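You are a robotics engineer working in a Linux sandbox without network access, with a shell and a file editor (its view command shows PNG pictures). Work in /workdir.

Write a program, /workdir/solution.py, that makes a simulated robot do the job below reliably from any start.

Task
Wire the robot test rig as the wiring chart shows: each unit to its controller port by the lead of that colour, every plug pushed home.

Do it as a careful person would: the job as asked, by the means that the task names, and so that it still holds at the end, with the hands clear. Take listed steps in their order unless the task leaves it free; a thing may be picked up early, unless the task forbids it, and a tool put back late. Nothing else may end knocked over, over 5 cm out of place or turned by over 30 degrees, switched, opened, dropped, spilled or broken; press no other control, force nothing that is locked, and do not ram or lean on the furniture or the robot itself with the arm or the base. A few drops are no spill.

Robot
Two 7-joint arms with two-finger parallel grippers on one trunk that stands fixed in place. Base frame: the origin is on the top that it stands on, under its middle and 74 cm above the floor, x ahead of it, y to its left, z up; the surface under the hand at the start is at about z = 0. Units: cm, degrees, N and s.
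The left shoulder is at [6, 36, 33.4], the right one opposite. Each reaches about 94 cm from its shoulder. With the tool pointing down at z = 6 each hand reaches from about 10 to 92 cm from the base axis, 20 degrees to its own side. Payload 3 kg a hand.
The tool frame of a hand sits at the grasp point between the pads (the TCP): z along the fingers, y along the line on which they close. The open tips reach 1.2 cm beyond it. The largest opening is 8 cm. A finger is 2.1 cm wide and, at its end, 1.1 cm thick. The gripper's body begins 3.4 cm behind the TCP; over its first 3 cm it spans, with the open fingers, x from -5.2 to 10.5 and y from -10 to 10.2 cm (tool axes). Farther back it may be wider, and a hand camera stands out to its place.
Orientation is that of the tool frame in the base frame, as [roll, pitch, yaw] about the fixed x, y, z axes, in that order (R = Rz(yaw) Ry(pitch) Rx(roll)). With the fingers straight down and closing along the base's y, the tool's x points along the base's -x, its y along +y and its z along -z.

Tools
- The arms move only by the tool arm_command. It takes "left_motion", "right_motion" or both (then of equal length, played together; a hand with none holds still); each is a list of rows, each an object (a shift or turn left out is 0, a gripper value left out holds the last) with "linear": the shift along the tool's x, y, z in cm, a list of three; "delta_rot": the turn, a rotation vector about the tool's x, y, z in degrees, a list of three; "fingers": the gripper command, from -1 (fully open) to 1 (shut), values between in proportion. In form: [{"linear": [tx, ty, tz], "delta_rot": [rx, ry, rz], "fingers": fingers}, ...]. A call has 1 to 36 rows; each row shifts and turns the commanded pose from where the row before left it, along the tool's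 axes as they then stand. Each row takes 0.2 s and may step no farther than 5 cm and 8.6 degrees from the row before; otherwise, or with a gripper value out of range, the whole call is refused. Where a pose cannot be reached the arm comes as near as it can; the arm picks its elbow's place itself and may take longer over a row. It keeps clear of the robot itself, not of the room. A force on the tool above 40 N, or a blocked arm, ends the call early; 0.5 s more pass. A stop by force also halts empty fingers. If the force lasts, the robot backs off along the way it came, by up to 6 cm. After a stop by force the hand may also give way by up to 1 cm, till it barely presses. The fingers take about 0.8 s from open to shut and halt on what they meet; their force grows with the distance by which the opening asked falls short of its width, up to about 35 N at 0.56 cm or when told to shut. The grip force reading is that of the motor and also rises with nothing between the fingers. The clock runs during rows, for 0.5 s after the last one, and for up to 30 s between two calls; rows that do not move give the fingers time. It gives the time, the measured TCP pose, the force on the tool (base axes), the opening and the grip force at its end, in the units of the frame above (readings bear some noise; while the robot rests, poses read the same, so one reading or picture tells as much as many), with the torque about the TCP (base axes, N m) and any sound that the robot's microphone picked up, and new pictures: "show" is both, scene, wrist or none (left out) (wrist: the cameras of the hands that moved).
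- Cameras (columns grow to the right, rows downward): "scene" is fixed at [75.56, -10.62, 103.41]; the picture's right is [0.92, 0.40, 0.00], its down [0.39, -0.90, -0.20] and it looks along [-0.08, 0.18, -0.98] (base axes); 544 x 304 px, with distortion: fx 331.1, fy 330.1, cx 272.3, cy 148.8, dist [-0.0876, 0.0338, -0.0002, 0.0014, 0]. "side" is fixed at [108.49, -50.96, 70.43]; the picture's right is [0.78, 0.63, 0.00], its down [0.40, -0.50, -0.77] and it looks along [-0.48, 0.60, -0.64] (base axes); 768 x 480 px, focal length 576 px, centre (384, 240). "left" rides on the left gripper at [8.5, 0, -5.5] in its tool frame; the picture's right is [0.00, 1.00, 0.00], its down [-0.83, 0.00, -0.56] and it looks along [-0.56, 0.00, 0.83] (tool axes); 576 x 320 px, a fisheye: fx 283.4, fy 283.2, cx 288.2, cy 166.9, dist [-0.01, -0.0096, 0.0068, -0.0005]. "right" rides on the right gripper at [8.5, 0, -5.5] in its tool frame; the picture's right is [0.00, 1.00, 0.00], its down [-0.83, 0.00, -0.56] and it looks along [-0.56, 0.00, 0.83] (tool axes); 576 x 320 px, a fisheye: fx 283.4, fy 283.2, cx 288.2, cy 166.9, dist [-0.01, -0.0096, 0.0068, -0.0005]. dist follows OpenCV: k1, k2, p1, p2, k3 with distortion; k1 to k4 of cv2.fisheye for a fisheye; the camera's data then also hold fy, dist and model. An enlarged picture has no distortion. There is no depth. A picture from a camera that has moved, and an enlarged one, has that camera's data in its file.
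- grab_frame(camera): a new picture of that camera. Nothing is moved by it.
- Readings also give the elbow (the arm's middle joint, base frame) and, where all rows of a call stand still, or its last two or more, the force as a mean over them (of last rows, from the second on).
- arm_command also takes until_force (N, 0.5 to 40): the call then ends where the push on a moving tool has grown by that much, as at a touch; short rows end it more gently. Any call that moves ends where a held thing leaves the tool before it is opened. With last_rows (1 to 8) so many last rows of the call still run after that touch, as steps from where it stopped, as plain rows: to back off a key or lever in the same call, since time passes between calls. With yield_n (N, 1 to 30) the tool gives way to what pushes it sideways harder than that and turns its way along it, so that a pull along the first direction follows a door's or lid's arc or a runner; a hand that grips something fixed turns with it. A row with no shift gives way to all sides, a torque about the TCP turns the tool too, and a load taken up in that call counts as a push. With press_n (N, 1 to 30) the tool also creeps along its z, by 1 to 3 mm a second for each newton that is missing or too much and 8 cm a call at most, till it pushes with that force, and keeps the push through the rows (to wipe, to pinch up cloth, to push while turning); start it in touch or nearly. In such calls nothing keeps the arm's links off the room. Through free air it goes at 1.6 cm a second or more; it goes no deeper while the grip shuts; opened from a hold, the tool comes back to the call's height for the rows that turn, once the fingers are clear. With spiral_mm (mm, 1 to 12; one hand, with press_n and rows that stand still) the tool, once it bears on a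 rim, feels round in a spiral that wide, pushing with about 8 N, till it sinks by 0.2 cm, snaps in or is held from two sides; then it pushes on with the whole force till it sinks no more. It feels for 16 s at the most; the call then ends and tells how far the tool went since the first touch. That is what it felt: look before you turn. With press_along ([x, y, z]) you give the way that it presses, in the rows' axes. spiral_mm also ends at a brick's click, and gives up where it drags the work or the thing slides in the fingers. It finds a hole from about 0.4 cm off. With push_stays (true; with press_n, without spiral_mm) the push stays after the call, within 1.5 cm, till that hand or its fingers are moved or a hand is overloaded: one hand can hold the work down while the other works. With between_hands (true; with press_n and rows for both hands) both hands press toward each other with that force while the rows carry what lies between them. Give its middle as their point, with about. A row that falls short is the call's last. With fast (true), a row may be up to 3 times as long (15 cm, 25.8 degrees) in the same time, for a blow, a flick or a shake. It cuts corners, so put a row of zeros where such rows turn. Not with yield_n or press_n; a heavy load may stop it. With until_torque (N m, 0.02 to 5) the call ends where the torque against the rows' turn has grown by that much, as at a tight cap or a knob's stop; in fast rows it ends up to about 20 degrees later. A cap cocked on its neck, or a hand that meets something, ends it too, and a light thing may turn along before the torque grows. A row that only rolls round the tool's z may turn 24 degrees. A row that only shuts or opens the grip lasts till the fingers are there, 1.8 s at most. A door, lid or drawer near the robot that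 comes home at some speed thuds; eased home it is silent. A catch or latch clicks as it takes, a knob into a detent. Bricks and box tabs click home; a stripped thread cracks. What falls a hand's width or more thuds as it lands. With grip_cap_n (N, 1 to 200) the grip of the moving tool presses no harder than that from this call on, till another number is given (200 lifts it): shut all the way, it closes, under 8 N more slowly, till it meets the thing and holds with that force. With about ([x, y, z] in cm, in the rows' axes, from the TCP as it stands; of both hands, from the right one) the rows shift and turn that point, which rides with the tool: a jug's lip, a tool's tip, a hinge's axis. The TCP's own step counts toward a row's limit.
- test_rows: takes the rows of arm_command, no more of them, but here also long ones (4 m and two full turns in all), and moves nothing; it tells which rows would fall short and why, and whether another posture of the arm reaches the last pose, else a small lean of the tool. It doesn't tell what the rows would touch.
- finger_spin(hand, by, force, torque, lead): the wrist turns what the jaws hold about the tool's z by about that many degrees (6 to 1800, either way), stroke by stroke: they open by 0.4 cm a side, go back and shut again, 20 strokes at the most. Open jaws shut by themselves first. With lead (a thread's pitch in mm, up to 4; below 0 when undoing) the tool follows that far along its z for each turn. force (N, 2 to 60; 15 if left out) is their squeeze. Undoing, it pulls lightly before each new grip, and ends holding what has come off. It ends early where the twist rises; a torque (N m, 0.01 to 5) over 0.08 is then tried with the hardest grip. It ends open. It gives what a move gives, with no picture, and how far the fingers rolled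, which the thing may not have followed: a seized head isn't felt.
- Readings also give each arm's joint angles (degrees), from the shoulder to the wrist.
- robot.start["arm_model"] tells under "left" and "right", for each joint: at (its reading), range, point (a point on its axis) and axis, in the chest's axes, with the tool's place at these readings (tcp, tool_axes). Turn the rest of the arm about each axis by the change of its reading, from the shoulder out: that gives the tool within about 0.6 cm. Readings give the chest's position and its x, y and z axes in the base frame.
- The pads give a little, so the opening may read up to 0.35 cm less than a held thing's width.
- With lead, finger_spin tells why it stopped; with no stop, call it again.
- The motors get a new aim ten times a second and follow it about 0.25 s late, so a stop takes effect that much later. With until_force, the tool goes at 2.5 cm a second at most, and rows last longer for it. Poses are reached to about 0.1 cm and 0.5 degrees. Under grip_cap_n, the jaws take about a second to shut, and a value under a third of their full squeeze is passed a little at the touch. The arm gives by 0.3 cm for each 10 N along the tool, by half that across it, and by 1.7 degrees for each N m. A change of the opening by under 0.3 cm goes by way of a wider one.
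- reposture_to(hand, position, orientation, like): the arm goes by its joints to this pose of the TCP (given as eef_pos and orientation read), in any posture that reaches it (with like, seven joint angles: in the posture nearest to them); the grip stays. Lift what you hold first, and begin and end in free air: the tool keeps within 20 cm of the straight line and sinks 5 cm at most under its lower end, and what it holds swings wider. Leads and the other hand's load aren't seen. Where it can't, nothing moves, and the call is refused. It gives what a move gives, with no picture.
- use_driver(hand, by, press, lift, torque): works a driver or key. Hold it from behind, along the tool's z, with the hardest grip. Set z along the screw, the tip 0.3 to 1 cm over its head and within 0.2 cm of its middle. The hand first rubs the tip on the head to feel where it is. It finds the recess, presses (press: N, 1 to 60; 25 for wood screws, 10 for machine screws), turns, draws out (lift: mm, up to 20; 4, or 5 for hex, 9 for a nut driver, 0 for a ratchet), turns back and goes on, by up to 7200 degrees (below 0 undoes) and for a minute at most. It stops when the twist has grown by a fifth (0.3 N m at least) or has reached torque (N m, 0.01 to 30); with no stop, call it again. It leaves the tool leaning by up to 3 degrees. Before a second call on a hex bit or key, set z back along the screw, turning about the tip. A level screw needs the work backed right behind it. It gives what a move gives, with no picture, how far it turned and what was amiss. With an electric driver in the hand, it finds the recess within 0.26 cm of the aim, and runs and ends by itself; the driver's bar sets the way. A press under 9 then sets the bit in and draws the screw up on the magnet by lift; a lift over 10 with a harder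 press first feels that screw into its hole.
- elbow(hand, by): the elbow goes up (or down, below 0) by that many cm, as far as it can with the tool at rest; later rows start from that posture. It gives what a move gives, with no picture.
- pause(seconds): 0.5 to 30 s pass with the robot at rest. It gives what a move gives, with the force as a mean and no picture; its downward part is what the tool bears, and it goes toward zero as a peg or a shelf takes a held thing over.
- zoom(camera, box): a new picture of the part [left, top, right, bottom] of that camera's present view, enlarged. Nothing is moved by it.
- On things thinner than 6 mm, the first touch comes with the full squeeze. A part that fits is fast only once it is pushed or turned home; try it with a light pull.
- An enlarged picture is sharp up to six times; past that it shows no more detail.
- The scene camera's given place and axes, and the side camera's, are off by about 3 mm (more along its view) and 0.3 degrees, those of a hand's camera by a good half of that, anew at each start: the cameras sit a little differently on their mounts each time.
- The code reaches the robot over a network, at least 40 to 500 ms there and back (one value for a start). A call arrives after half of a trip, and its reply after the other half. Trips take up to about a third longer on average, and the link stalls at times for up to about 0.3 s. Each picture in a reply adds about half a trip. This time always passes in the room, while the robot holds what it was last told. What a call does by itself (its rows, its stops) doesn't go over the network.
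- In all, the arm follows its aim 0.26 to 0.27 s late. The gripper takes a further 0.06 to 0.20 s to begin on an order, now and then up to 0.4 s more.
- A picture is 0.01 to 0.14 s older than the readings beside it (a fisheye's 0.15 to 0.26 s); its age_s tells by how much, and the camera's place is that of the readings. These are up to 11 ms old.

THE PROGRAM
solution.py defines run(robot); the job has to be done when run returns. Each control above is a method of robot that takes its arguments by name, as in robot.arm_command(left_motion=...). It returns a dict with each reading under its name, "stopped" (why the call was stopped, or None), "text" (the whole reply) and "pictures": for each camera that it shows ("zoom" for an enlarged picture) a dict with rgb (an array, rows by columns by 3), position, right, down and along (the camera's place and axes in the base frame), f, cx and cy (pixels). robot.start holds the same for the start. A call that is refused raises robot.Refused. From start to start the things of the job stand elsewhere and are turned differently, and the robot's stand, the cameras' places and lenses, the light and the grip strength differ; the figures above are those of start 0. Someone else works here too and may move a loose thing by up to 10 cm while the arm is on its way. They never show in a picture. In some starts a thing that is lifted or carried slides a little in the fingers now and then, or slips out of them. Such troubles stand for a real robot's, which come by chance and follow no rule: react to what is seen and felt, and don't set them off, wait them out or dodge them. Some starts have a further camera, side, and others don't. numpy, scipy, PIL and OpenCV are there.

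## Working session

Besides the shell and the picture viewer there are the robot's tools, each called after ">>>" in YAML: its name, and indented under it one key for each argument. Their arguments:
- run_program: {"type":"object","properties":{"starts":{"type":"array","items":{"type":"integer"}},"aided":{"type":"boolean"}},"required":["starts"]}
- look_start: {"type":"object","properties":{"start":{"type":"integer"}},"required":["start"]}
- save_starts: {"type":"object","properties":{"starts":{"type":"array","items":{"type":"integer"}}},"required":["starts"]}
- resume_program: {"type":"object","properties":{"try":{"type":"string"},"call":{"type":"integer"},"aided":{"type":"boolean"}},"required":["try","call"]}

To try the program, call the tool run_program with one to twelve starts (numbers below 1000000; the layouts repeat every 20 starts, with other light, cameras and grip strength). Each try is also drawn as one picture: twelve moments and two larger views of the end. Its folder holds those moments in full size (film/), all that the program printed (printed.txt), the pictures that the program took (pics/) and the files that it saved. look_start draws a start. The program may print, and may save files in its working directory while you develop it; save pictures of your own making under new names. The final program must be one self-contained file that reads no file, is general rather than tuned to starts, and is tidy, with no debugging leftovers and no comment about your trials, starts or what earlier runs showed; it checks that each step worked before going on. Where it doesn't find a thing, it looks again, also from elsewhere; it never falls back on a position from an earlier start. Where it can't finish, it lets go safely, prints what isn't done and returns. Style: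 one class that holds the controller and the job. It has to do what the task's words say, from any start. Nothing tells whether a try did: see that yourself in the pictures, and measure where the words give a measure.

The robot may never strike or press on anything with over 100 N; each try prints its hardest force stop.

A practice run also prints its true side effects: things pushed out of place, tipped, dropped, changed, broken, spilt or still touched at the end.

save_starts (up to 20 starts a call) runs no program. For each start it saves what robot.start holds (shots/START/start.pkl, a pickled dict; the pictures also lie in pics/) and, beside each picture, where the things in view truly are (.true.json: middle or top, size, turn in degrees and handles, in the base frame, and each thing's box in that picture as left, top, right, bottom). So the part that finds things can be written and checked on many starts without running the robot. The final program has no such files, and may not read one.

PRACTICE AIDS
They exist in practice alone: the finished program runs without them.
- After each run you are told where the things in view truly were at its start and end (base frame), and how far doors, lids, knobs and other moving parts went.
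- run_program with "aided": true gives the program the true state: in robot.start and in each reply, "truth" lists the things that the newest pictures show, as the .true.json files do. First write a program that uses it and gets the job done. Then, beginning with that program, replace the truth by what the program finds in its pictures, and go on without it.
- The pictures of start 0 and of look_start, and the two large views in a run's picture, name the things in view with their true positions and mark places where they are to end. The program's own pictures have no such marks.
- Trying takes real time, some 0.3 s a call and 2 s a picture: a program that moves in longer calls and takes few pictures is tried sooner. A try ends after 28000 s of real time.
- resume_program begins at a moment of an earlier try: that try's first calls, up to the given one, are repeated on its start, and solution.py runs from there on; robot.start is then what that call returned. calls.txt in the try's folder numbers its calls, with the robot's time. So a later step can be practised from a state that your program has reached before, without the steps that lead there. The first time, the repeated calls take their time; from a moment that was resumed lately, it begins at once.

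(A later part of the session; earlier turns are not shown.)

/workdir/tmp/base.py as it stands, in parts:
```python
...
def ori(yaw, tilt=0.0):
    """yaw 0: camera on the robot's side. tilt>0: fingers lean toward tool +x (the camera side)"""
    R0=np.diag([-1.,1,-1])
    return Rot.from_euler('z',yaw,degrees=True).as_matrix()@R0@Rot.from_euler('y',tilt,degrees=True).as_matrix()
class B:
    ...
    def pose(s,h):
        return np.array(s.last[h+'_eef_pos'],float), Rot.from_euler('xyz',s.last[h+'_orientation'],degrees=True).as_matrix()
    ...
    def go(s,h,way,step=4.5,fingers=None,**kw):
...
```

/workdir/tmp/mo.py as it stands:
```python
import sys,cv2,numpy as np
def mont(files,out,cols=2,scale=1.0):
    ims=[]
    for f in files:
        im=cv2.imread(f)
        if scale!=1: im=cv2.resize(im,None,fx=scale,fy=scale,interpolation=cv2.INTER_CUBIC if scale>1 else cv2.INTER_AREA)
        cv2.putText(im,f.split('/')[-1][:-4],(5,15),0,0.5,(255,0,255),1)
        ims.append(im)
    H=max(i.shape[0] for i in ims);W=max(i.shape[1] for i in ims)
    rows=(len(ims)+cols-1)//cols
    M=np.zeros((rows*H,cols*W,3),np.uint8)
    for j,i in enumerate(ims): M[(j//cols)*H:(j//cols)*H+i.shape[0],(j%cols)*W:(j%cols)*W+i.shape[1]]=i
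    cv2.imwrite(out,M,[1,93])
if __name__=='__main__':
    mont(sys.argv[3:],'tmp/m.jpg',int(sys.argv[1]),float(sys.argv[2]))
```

View /workdir/tmp/m.jpg

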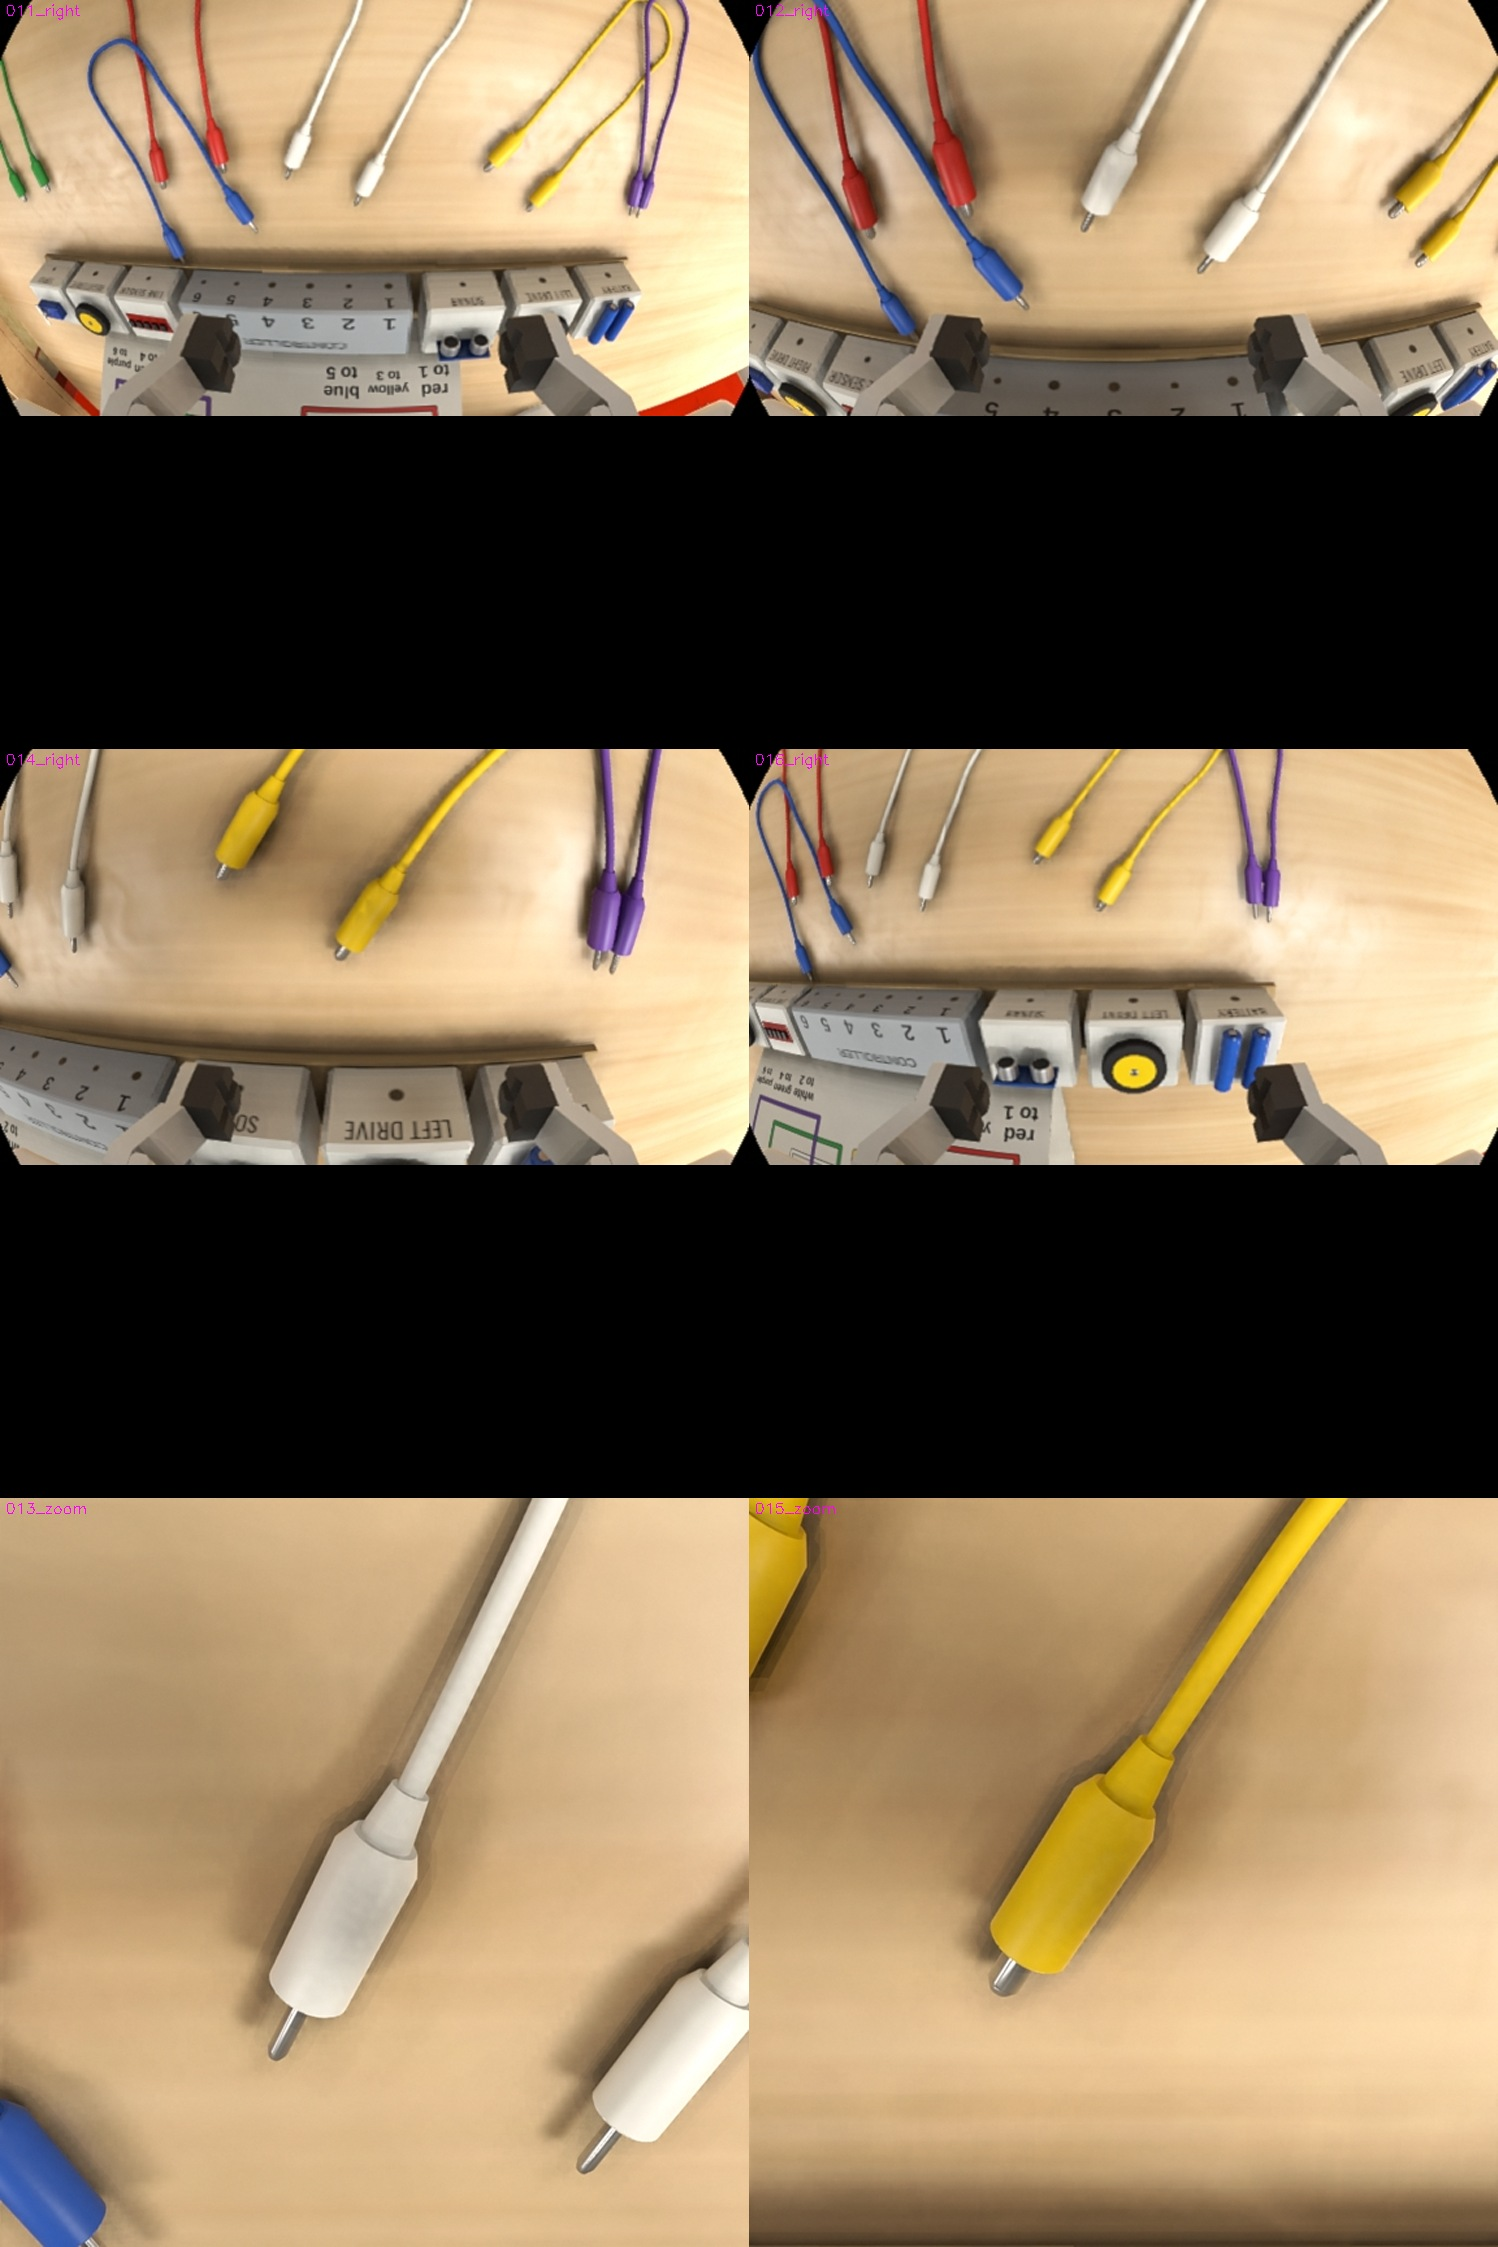

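```bash
cd /workdir; cp tmp/base.py solution.py; cat >> solution.py <<'E'
def run(robot):
    b=B(robot)
    b.go('left',[([55,45,32],ori(0))])
    r=b.go('right',[([60,-10,25],ori(90)),([62,-20,14],ori(180))])
    for y in (-20,-8,4,16):
        r=b.go('right',[([60,y,10],ori(180,20))],show='wrist')
        robot.zoom(camera='right',box=[150,100,426,320])
    for y in (16,4,-8,-20):
        r=b.go('right',[([50,y,16],ori(180,0))],show='wrist')
        robot.zoom(camera='right',box=[150,60,426,320])
    r=b.go('right',[([60,0,22],ori(180,35))],show='wrist')
    robot.zoom(camera='right',box=[130,40,446,320])
    # gripper seen side-on from the side camera
    r=b.go('right',[([72,-25,30],ori(180,0))],show='wrist')
    robot.zoom(camera='right',box=[130,220,230,320])
    robot.grab_frame(camera='side')
    r=b.go('right',[([72,-25,30],ori(180,0))],fingers=0.3)
    r=b.go('right',[([72,-25,30],ori(180,0))]*4,show='wrist')
    robot.zoom(camera='right',box=[228,210,348,320])
    r=b.go('right',[([72,-25,30],ori(180,0))]*5,fingers=1,show='wrist')
    robot.zoom(camera='right',box=[228,210,348,320])
    r=b.go('right',[([72,-25,30],ori(128,30))],fingers=-1)
    robot.grab_frame(camera='side')
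    robot.zoom(camera='side',box=[130,130,400,330])
E
cat > tmp/cam.py <<'E'
import numpy as np, json, cv2
def load(f):
    d=json.load(open(f[:-4]+'.json')); d={k:(np.array(v,float) if isinstance(v,list) else v) for k,v in d.items()}
    d['rgb']=cv2.imread(f)[:,:,::-1]; return d
def ray(p,uv):
    uv=np.atleast_2d(np.array(uv,float)); K=np.array([[p['f'],0,p['cx']],[0,p.get('fy',p['f']),p['cy']],[0,0,1]])
    if p.get('model')=='fisheye': n=cv2.fisheye.undistortPoints(uv[:,None],K,np.array(p['dist']))[:,0]
    elif 'dist' in p: n=cv2.undistortPoints(uv[:,None],K,np.array(p['dist']))[:,0]
    else: n=(uv-K[:2,2])/[K[0,0],K[1,1]]
    d=n[:,:1]*p['right']+n[:,1:]*p['down']+p['along']
    return d/np.linalg.norm(d,axis=1,keepdims=True)
def onz(p,uv,z):
    d=ray(p,uv); return p['position']+d*((z-p['position'][2])/d[:,2:])
def proj(p,X):
    X=np.atleast_2d(X)-p['position']; c=np.stack([X@p['right'],X@p['down'],X@p['along']],1)
    K=np.array([[p['f'],0,p['cx']],[0,p.get('fy',p['f']),p['cy']],[0,0,1]])
    if p.get('model')=='fisheye': return cv2.fisheye.projectPoints(c[:,None],np.zeros(3),np.zeros(3),K,np.array(p['dist']))[0][:,0]
    return cv2.projectPoints(c,np.zeros(3),np.zeros(3),K,np.array(p.get('dist',np.zeros(5))))[0][:,0]
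def tri(obs):
    A=np.zeros((3,3));b=np.zeros(3)
    for p,uv in obs:
        d=ray(p,uv)[0]; M=np.eye(3)-np.outer(d,d); A+=M; b+=M@p['position']
    X=np.linalg.solve(A,b)
    return X.round(2),[np.linalg.norm(proj(p,X)[0]-uv).round(1) for p,uv in obs]
E
```

```text
(no output)
```

>>> run_program:
  starts: [0]

```text
start 0: the program ran to its end; ended at 43 s after 31 calls; force stops 0; side effects: none; picture: runs/003_start0/film.png
truly, at the start (base frame, cm): red lead middle [68.6, 10.0, 0.3]; red plug middle [58.3, 6.7, 0.7], turned 94.0 degrees; red plug middle [57.1, 12.6, 0.7], turned 87.0 degrees; yellow lead middle [64.8, -23.8, 0.3]; yellow plug middle [54.2, -19.5, 0.7], turned 58.0 degrees; yellow plug middle [57.8, -15.2, 0.7], turned 53.0 degrees; blue lead middle [61.0, 13.4, 0.4]; blue plug middle [52.5, 5.8, 0.6], turned 114.0 degrees; blue plug middle [48.6, 13.8, 0.6], turned 97.0 degrees; white lead middle [66.4, -7.0, 0.3]; white plug middle [55.1, -4.9, 0.7], turned 65.0 degrees; white plug middle [57.6, 0.4, 0.7], turned 65.0 degrees; green lead middle [67.6, 34.4, 0.3]; green plug middle [57.5, 29.6, 0.7], turned 101.0 degrees; green plug middle [56.4, 35.3, 0.7], turned 101.0 degrees; purple lead middle [65.1, -29.5, 0.4]
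truly, at the end (base frame, cm): red lead middle [68.6, 10.0, 0.3]; red plug middle [58.3, 6.7, 0.7], turned 94.0 degrees; red plug middle [57.1, 12.6, 0.7], turned 87.0 degrees; yellow lead middle [64.8, -23.8, 0.3]; yellow plug middle [54.2, -19.5, 0.7], turned 58.0 degrees; yellow plug middle [57.8, -15.2, 0.7], turned 53.0 degrees; blue lead middle [61.0, 13.4, 0.4]; blue plug middle [52.5, 5.8, 0.6], turned 114.0 degrees; blue plug middle [48.6, 13.8, 0.6], turned 97.0 degrees; white lead middle [66.4, -7.0, 0.3]; white plug middle [55.1, -4.9, 0.7], turned 65.0 degrees; white plug middle [57.6, 0.4, 0.7], turned 65.0 degrees; green lead middle [67.6, 34.4, 0.3]; green plug middle [57.5, 29.6, 0.7], turned 101.0 degrees; green plug middle [56.4, 35.3, 0.7], turned 101.0 degrees; purple lead middle [65.1, -29.5, 0.4]
left t 2.1 [54.92, 44.87, 32.1] [-179.9, 0.0, 179.9] [-23.3, -8.0, 12.6, 129.3, 2.2, 58.6, -12.0] F [-0.5, 0.1, -1.1] w 7.96
right t 7.7 [62.04, -19.99, 13.91] [179.9, 0.0, 0.4] [-3.9, 23.0, 20.0, 120.1, -12.4, 38.9, -156.0] F [0.7, 0.2, 0.3] w 8.01
right t 9.1 [60.0, -19.95, 10.01] [-179.9, -20.1, -0.5] [14.1, 22.6, -1.9, 133.5, -41.0, 5.6, -126.8] F [0.7, 0.4, 0.1] w 8.01
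right t 10.9 [59.94, -8.0, 9.88] [179.9, -19.9, -0.2] [26.2, 27.3, -0.9, 124.0, -37.8, 13.4, -118.5] F [0.5, -0.1, -0.2] w 8.01
right t 12.9 [59.92, 3.88, 10.16] [179.9, -19.9, 0.2] [33.2, 34.7, 3.3, 109.4, -35.3, 23.5, -113.5] F [-0.5, 0.3, -0.3] w 8.01
right t 15.5 [60.25, 15.89, 10.09] [-179.9, -20.0, 0.3] [41.0, 46.8, 5.1, 87.2, -31.0, 35.2, -112.4] F [-0.5, 0.0, -0.8] w 8.01
right t 18.2 [49.9, 16.07, 15.79] [180.0, -0.1, -0.3] [33.5, 35.9, 19.2, 95.5, -14.5, 51.0, -121.2] F [0.2, -0.4, 0.0] w 8.01
right t 20.3 [49.88, 4.11, 16.12] [-179.9, 0.0, 0.2] [22.3, 22.2, 20.7, 117.3, -11.3, 42.3, -130.2] F [-0.5, -0.3, -0.4] w 8.01
right t 23.0 [50.15, -7.89, 15.92] [-179.9, 0.0, 0.2] [11.9, 12.0, 20.3, 132.6, -6.8, 36.3, -142.9] F [1.4, -0.2, 0.1] w 8.01
right t 24.9 [49.68, -20.04, 15.94] [-179.6, -0.1, -0.3] [3.1, 3.3, 16.7, 144.2, -1.2, 32.5, -158.9] F [-0.1, 0.3, 0.4] w 8.01
right t 28.2 [59.83, -0.19, 21.79] [179.6, -34.9, 0.0] [29.0, 17.6, 4.7, 119.9, -59.5, 23.3, -94.9] F [-0.5, -0.1, 0.0] w 8.01
right t 31.6 [72.27, -24.66, 30.29] [179.7, -0.2, 0.4] [-2.6, 23.7, 14.8, 91.1, -6.9, 65.9, -166.6] F [0.5, 0.2, 0.2] w 8.01
right t 34.9 [72.03, -25.1, 29.98] [-179.7, 0.1, -0.1] [-3.3, 23.4, 14.9, 92.0, -6.1, 65.4, -167.0] F [-0.7, 0.1, -1.0] w 2.84
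right t 36.4 [72.07, -24.99, 29.99] [179.9, -0.1, -0.1] [-3.0, 23.5, 14.8, 92.0, -6.6, 65.4, -166.5] F [0.7, 0.2, 0.4] w 2.84
right t 38.7 [72.07, -24.99, 29.99] [179.9, -0.1, -0.1] [-3.0, 23.5, 14.8, 92.0, -6.6, 65.4, -166.5] F [0.2, 0.4, 0.5] w 0.0
right t 41.5 [72.01, -24.98, 29.99] [-180.0, -29.6, -51.9] [13.0, 17.6, 2.0, 104.2, -36.2, 51.6, -91.9] F [0.1, 0.0, 0.3] w 8.0
```

```bash
cd /workdir; P=$(ls -d runs/*|tail -1)/pics; ls $P/*.png | xargs -n1 basename | tr '\n' ' '; python3 tmp/mo.py 3 1 $(ls $P/*zoom.png | head -9)
```

```text
000_left.png 000_right.png 000_scene.png 000_side.png 004_right.png 005_zoom.png 006_right.png 007_zoom.png 008_right.png 010_zoom.png 011_right.png 012_zoom.png 013_right.png 015_zoom.png 016_right.png 017_zoom.png 018_right.png 019_zoom.png 020_right.png 022_zoom.png 023_right.png 024_zoom.png 025_right.png 027_zoom.png 028_side.png 030_right.png 031_zoom.png 032_right.png 034_zoom.png 036_side.png 037_zoom.png 
```

View /workdir/tmp/m.jpg

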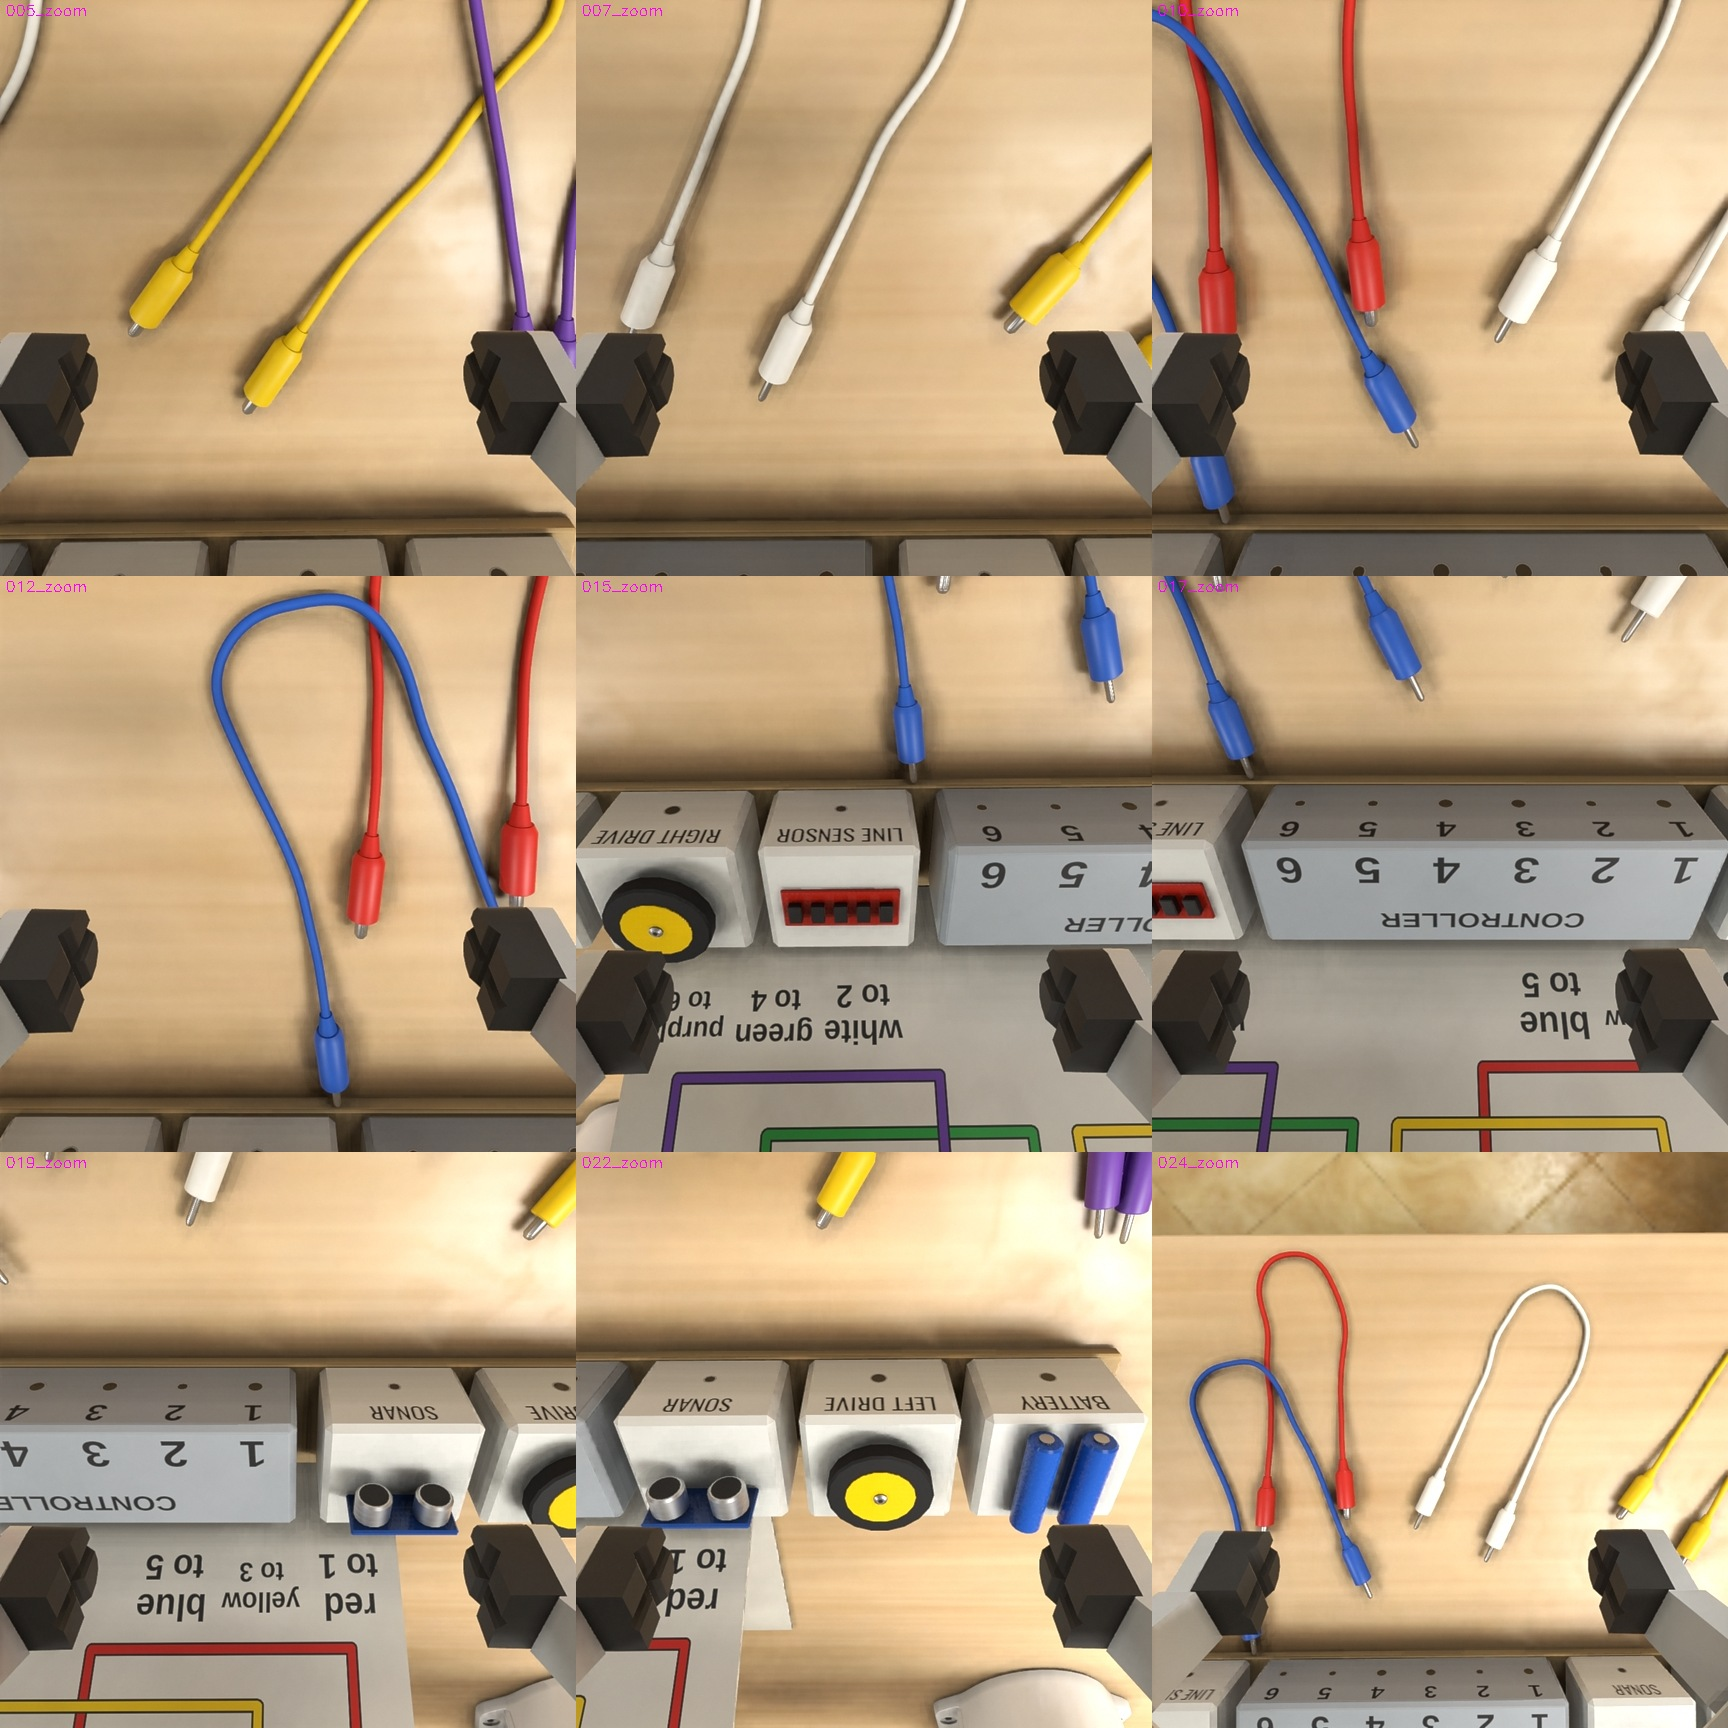

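```bash
cd /workdir; P=runs/003_start0/pics; python3 tmp/mo.py 2 1 $P/027_zoom.png $P/031_zoom.png $P/034_zoom.png $P/037_zoom.png; cat > tmp/t.py <<'E'
import sys; sys.path.insert(0,'tmp')
from cam import *
P='runs/003_start0/pics/'
z={k:load(P+f'{k:03d}_zoom.png') for k in (15,17,19,22,24)}
off={15:(576,576),17:(1152,576),19:(0,1152),22:(576,1152),24:(1152,1152)}
def T(n,*o): print(n,*tri([(z[k],(u-off[k][0],v-off[k][1])) for k,u,v in o]))
T('h6',(15,982,807),(17,1299,803),(24,1283,1673))
T('h5',(15,1055,806),(17,1372,803),(24,1331,1673))
T('h4',(15,1129,806),(17,1445,803),(24,1380,1672))
T('h3',(17,1518,803),(19,110,1386),(24,1430,1672))
T('h2',(17,1591,803),(19,182,1386),(24,1479,1671))
T('h1',(17,1664,803),(19,255,1386),(24,1528,1671))
T('sonar',(19,394,1386),(22,710,1379),(24,1623,1670))
T('ldrive',(19,562,1386),(22,878,1378))
T('ctl top 1',(17,1683,871),(19,255,1452))
T('ctl top 6',(15,993,875),(17,1289,870))
T('sonar eye',(19,374,1495),(22,663,1487))
T('sonar board corner',(19,457,1533),(22,752,1527))
T('sonar top front corner',(19,320,1428),(22,617,1420))
for k,u,v in ((22,1047,1377),(15,840,808),(15,672,810)):
    print(onz(z[k],(u-off[k][0],v-off[k][1]),2.1))
print('table edge',onz(z[24],(300,82),0))
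print('board edge',onz(z[19],(300,1355-1152),0.6), onz(z[22],(1118-576,1350-1152),0.6))
s1=load('runs/002_start0/pics/001_zoom.png')
print('wheel hub',tri([(s1,(389,147)),(z[22],(880-576,1499-1152))]))
print('batt end',tri([(s1,(256,299)),(z[22],(1101-576,1440-1152))]))
print('batt hole',tri([(s1,(308,347)),(z[22],(1047-576,1377-1152))]))
print('sonar hole',tri([(s1,(584,154)),(z[22],(710-576,1379-1152))]))
print('sonar eye',tri([(s1,(552,52)),(z[22],(663-576,1487-1152))]))
E
python3 tmp/t.py
```

```text
h6 [46.06 10.57  2.97] [np.float64(1.1), np.float64(1.4), np.float64(1.1)]
h5 [46.07  7.21  2.97] [np.float64(1.5), np.float64(0.3), np.float64(1.4)]
h4 [46.1   3.82  2.99] [np.float64(0.9), np.float64(0.3), np.float64(0.9)]
h3 [46.03  0.39  2.93] [np.float64(1.1), np.float64(0.2), np.float64(0.8)]
h2 [46.1 -3.   3. ] [np.float64(0.9), np.float64(0.3), np.float64(0.6)]
h1 [46.1  -6.4   2.99] [np.float64(1.1), np.float64(0.1), np.float64(0.9)]
sonar [ 46.11 -12.93   3.02] [np.float64(1.6), np.float64(0.4), np.float64(1.0)]
ldrive [ 46.15 -20.68   3.  ] [np.float64(0.7), np.float64(0.7)]
ctl top 1 [44.58 -6.52  5.89] [np.float64(0.7), np.float64(0.7)]
ctl top 6 [44.66 10.54  6.03] [np.float64(0.7), np.float64(0.7)]
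sonar eye [ 43.44 -11.6    7.22] [np.float64(0.3), np.float64(0.3)]
sonar board corner [ 41.8  -15.26   7.92] [np.float64(0.7), np.float64(0.7)]
sonar top front corner [45.37 -9.34  5.13] [np.float64(0.2), np.float64(0.2)]
[[ 45.5448846  -28.84157396   2.1       ]]
[[45.50689156 17.17348112  2.1       ]]
[[45.43580206 25.31791636  2.1       ]]
table edge [[ 7.78334721e+01 -1.34381366e+00  3.55271368e-15]]
board edge [[46.37173033 -8.53035394  0.6       ]] [[ 46.16033707 -32.72381112   0.6       ]]
wheel hub (array([ 44.  , -20.66,   8.53]), [np.float64(2.0), np.float64(2.4)])
batt end (array([ 46.03, -29.19,   7.33]), [np.float64(0.8), np.float64(1.0)])
batt hole (array([ 46.61, -28.11,   3.73]), [np.float64(0.0), np.float64(0.1)])
sonar hole (array([ 47.35, -13.4 ,   4.7 ]), [np.float64(5.4), np.float64(6.1)])
sonar eye (array([ 57.47, -19.74,  20.87]), [np.float64(4.6), np.float64(106.1)])
```

View /workdir/tmp/m.jpg

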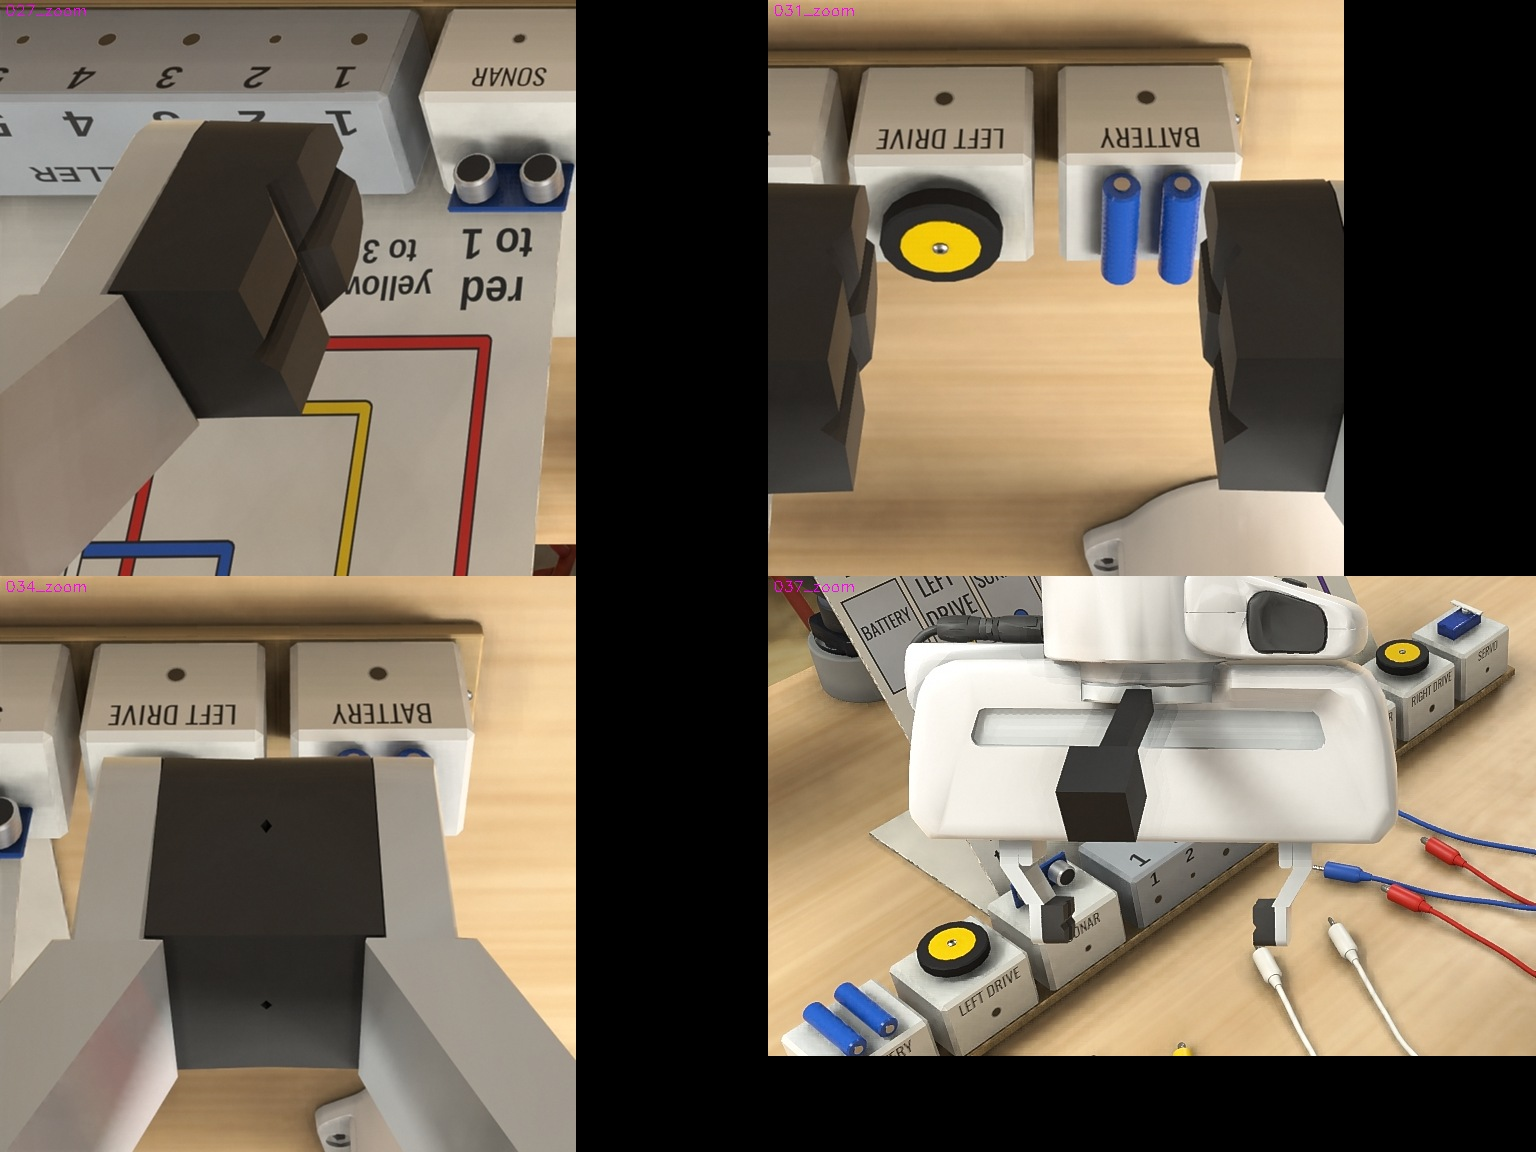

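```bash
cd /workdir; cat > tmp/t.py <<'E'
import sys; sys.path.insert(0,'tmp')
from cam import *
from scipy.spatial.transform import Rotation as Rot
# top-down rectified views of plugs at z=.65
out=[]
for f,c,yaw in (('runs/002_start0/pics/013_zoom.png',(57.6,0.4),65),('runs/002_start0/pics/015_zoom.png',(54.2,-19.5),58)):
    p=load(f); a=np.radians(yaw-90); u=np.array([np.cos(a),np.sin(a),0]); v=np.array([-u[1],u[0],0])
    S,T=np.meshgrid(np.arange(-350,350)/100,np.arange(-150,150)/100)
    X=np.array([*c,0.65])+S[...,None]*u+T[...,None]*v
    uv=proj(p,X.reshape(-1,3)).reshape(300,700,2).astype(np.float32)
    im=cv2.remap(p['rgb'][:,:,::-1].copy(),uv[...,0],uv[...,1],cv2.INTER_CUBIC)
    for x in range(0,700,50): cv2.line(im,(x,0),(x,20),(0,0,0),1)
    out.append(im)
cv2.imwrite('tmp/m.jpg',np.vstack(out))
p=load('runs/003_start0/pics/027_zoom.png')
def tool(p,uv,y):
    # nominal camera in tool frame
    al=np.array([-0.5628,0,0.8265]);dn=np.array([-0.8265,0,-0.5628]);rt=np.array([0,1.,0])
    d=al+rt*(uv[0]-p['cx'])/p['f']+dn*(uv[1]-p['cy'])/p['f']
    o=np.array([8.5,0,-5.5]); return (o+d*(y/d[1])).round(2)
for uv in [(333,124),(343,148),(300,162),(268,185),(283,222),(240,288),(268,337),(298,258),(313,218),(335,167),(357,178),(363,222),(350,282),(322,310),(330,340),(302,412),(283,375),(217,290)]:
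    print(uv,tool(p,uv,-4.0))
p=load('runs/003_start0/pics/034_zoom.png')
for uv in [(266,826-576),(266,1005-576),(266,758-576),(266,937-576),(266,1067-576),(162,758-576),(373,758-576),(146,937-576),(385,937-576),(104,758-576),(433,758-576)]:
    al=np.array([-0.5628,0,0.8265]);dn=np.array([-0.8265,0,-0.5628]);rt=np.array([0,1.,0])
    d=al+rt*(uv[0]-p['cx'])/p['f']+dn*(uv[1]-p['cy'])/p['f'];o=np.array([8.5,0,-5.5])
    print(uv,(o+d*(1.05-8.5)/d[0]).round(2),(o+d*(0-8.5)/d[0]).round(2))
print(p['f'],p['cx'],p['cy'])
E
python3 tmp/t.py
```

```text
(333, 124) [ 0.85 -4.    0.71]
(343, 148) [ 0.52 -4.    0.73]
(300, 162) [ 1.1  -4.    0.15]
(268, 185) [ 1.39 -4.   -0.28]
(283, 222) [ 0.96 -4.   -0.28]
(240, 288) [ 1.15 -4.   -0.93]
(268, 337) [ 0.48 -4.   -0.9 ]
(298, 258) [ 0.52 -4.   -0.29]
(313, 218) [ 0.54 -4.    0.04]
(335, 167) [ 0.53 -4.    0.53]
(357, 178) [ 0.07 -4.    0.77]
(363, 222) [-0.37 -4.    0.63]
(350, 282) [-0.54 -4.    0.17]
(322, 310) [-0.22 -4.   -0.27]
(330, 340) [-0.57 -4.   -0.33]
(302, 412) [-0.54 -4.   -0.92]
(283, 375) [ 0.02 -4.   -0.93]
(217, 290) [ 1.42 -4.   -1.11]
(266, 250) [ 1.05 -0.17 -0.02] [ 0.   -0.19  0.76]
(266, 429) [ 1.05 -0.15 -1.35] [ 0.   -0.17 -0.77]
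(266, 182) [ 1.05 -0.18  0.6 ] [ 0.   -0.2   1.46]
(266, 361) [ 1.05 -0.15 -0.89] [ 0.   -0.17 -0.24]
(266, 491) [ 1.05 -0.14 -1.74] [ 0.   -0.16 -1.21]
(162, 182) [ 1.05 -0.98  0.6 ] [ 0.   -1.12  1.46]
(373, 182) [1.05 0.65 0.6 ] [0.   0.74 1.46]
(146, 361) [ 1.05 -0.96 -0.89] [ 0.   -1.09 -0.24]
(385, 361) [ 1.05  0.64 -0.89] [ 0.    0.73 -0.24]
(104, 182) [ 1.05 -1.43  0.6 ] [ 0.   -1.63  1.46]
(433, 182) [1.05 1.11 0.6 ] [0.   1.27 1.46]
1197.2 288.9 -171.5
```

View /workdir/tmp/m.jpg

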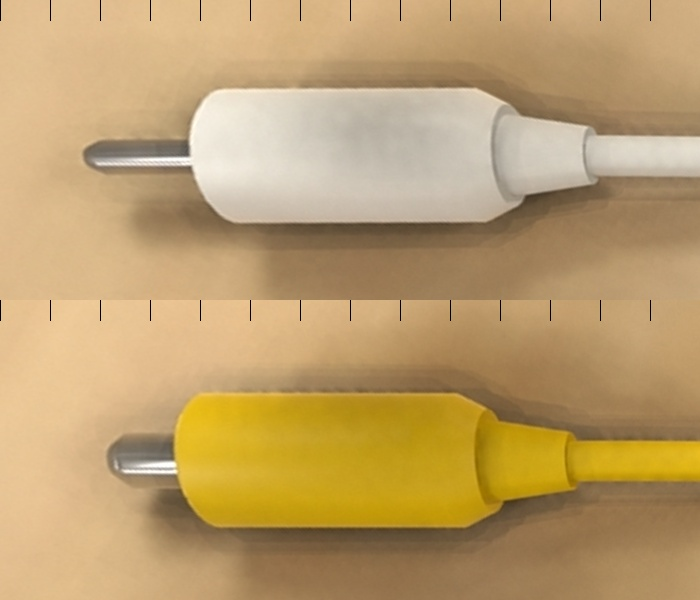

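```bash
cd /workdir; cp tmp/base.py solution.py; cat tmp/cam.py >> solution.py; cat >> solution.py <<'E'
def plugs(r,name):
    return [(t['centre'],t['yaw'],t['tilt'],t['foot_top_z']) for t in r.get('truth',[]) if t['name']==name+' plug']
def run(robot):
    b=B(robot); t0=time.time()
    print(type(robot.start['truth']), str(robot.start['truth'])[:300])
    def side(X,w=45):
        uv=proj(robot.start['pictures']['side'],np.array(X,float))[0]
        r=robot.zoom(camera='side',box=[int(uv[0]-1.6*w),int(uv[1]-w),int(uv[0]+1.6*w),int(uv[1]+w)])
        try: print('   truth',plugs(r,'white'))
        except Exception as e: print(e, str(r.get('truth'))[:200])
    b.go('left',[([55,45,32],ori(0))])
    b.go('right',[([60,-10,25],ori(90)),([52,-11,3],ori(180,0))],fingers=0.3)
    r=b.go('right',[([52,-11,0],ori(180,0))],step=0.1,until_force=3)
    print(r['text'])
    b.go('right',[([52,-11,3],ori(180,-15))])
    r=b.go('right',[([52,-11,0],ori(180,-15))],step=0.1,until_force=3)
    zt=r['right_eef_pos'][2]
    a=np.radians(-25);u=np.array([np.cos(a),np.sin(a),0])
    g=np.array([57.6,0.4,0])+0.5*u; g[2]=1.2; R=ori(155,-15)
    b.go('right',[([52,-11,5],ori(180,-15)),(g+[0,0,3],R)])
    b.go('right',[(g+[0,0,3],R)]*2,show='wrist')
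    b.go('right',[(g,R)],step=1)
    b.go('right',[(g,R)],step=1)
    robot.zoom(camera='right',box=[228,200,348,320])
    r=b.go('right',[(g,R)],fingers=1); print(r['text'])
    robot.zoom(camera='right',box=[228,200,348,320]); side(g)
    b.go('right',[(g+[0,0,5],R)],step=1)
    robot.zoom(camera='right',box=[228,200,348,320]); side(g+[0,0,5])
    R=ori(180,-15); h=np.array([46.1,-3.0+0.17,2.95+0.55])
    b.go('right',[(h+[7,0,1],R)],step=1.5,show='both')
    b.go('right',[(h+[6,0,0],R)],step=1.5,show='wrist')
    robot.zoom(camera='right',box=[228,200,348,320]); side(h+[5,0,0])
    b.go('right',[(h+[3.4,0,0],R)],step=1)
    b.go('right',[(h+[3.4,0,0],R)],step=1)
    robot.zoom(camera='right',box=[228,200,348,320]); side(h+[3,0,0],30)
    for x in np.arange(3.2,1.0,-0.2):
        r=b.go('right',[(h+[x,0,0],R)]*3,step=1); print('    ',r['right_wrist_torque'],[l for l in r['text'].split('\n') if 'sound' in l or 'hear' in l])
        if r['right_force'][0]>25: break
    robot.zoom(camera='right',box=[228,200,348,320]); side(h+[2,0,0],30)
    print(r['text'])
    p,_=b.pose('right')
    b.go('right',[(p,R)],fingers=0.45)
    b.go('right',[(p+[3,0,6],R)],show='both')
    side(h+[2,0,0],30)
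    robot.grab_frame(camera='side')
    print('real',time.time()-t0)
E
```

```text
(no output)
```

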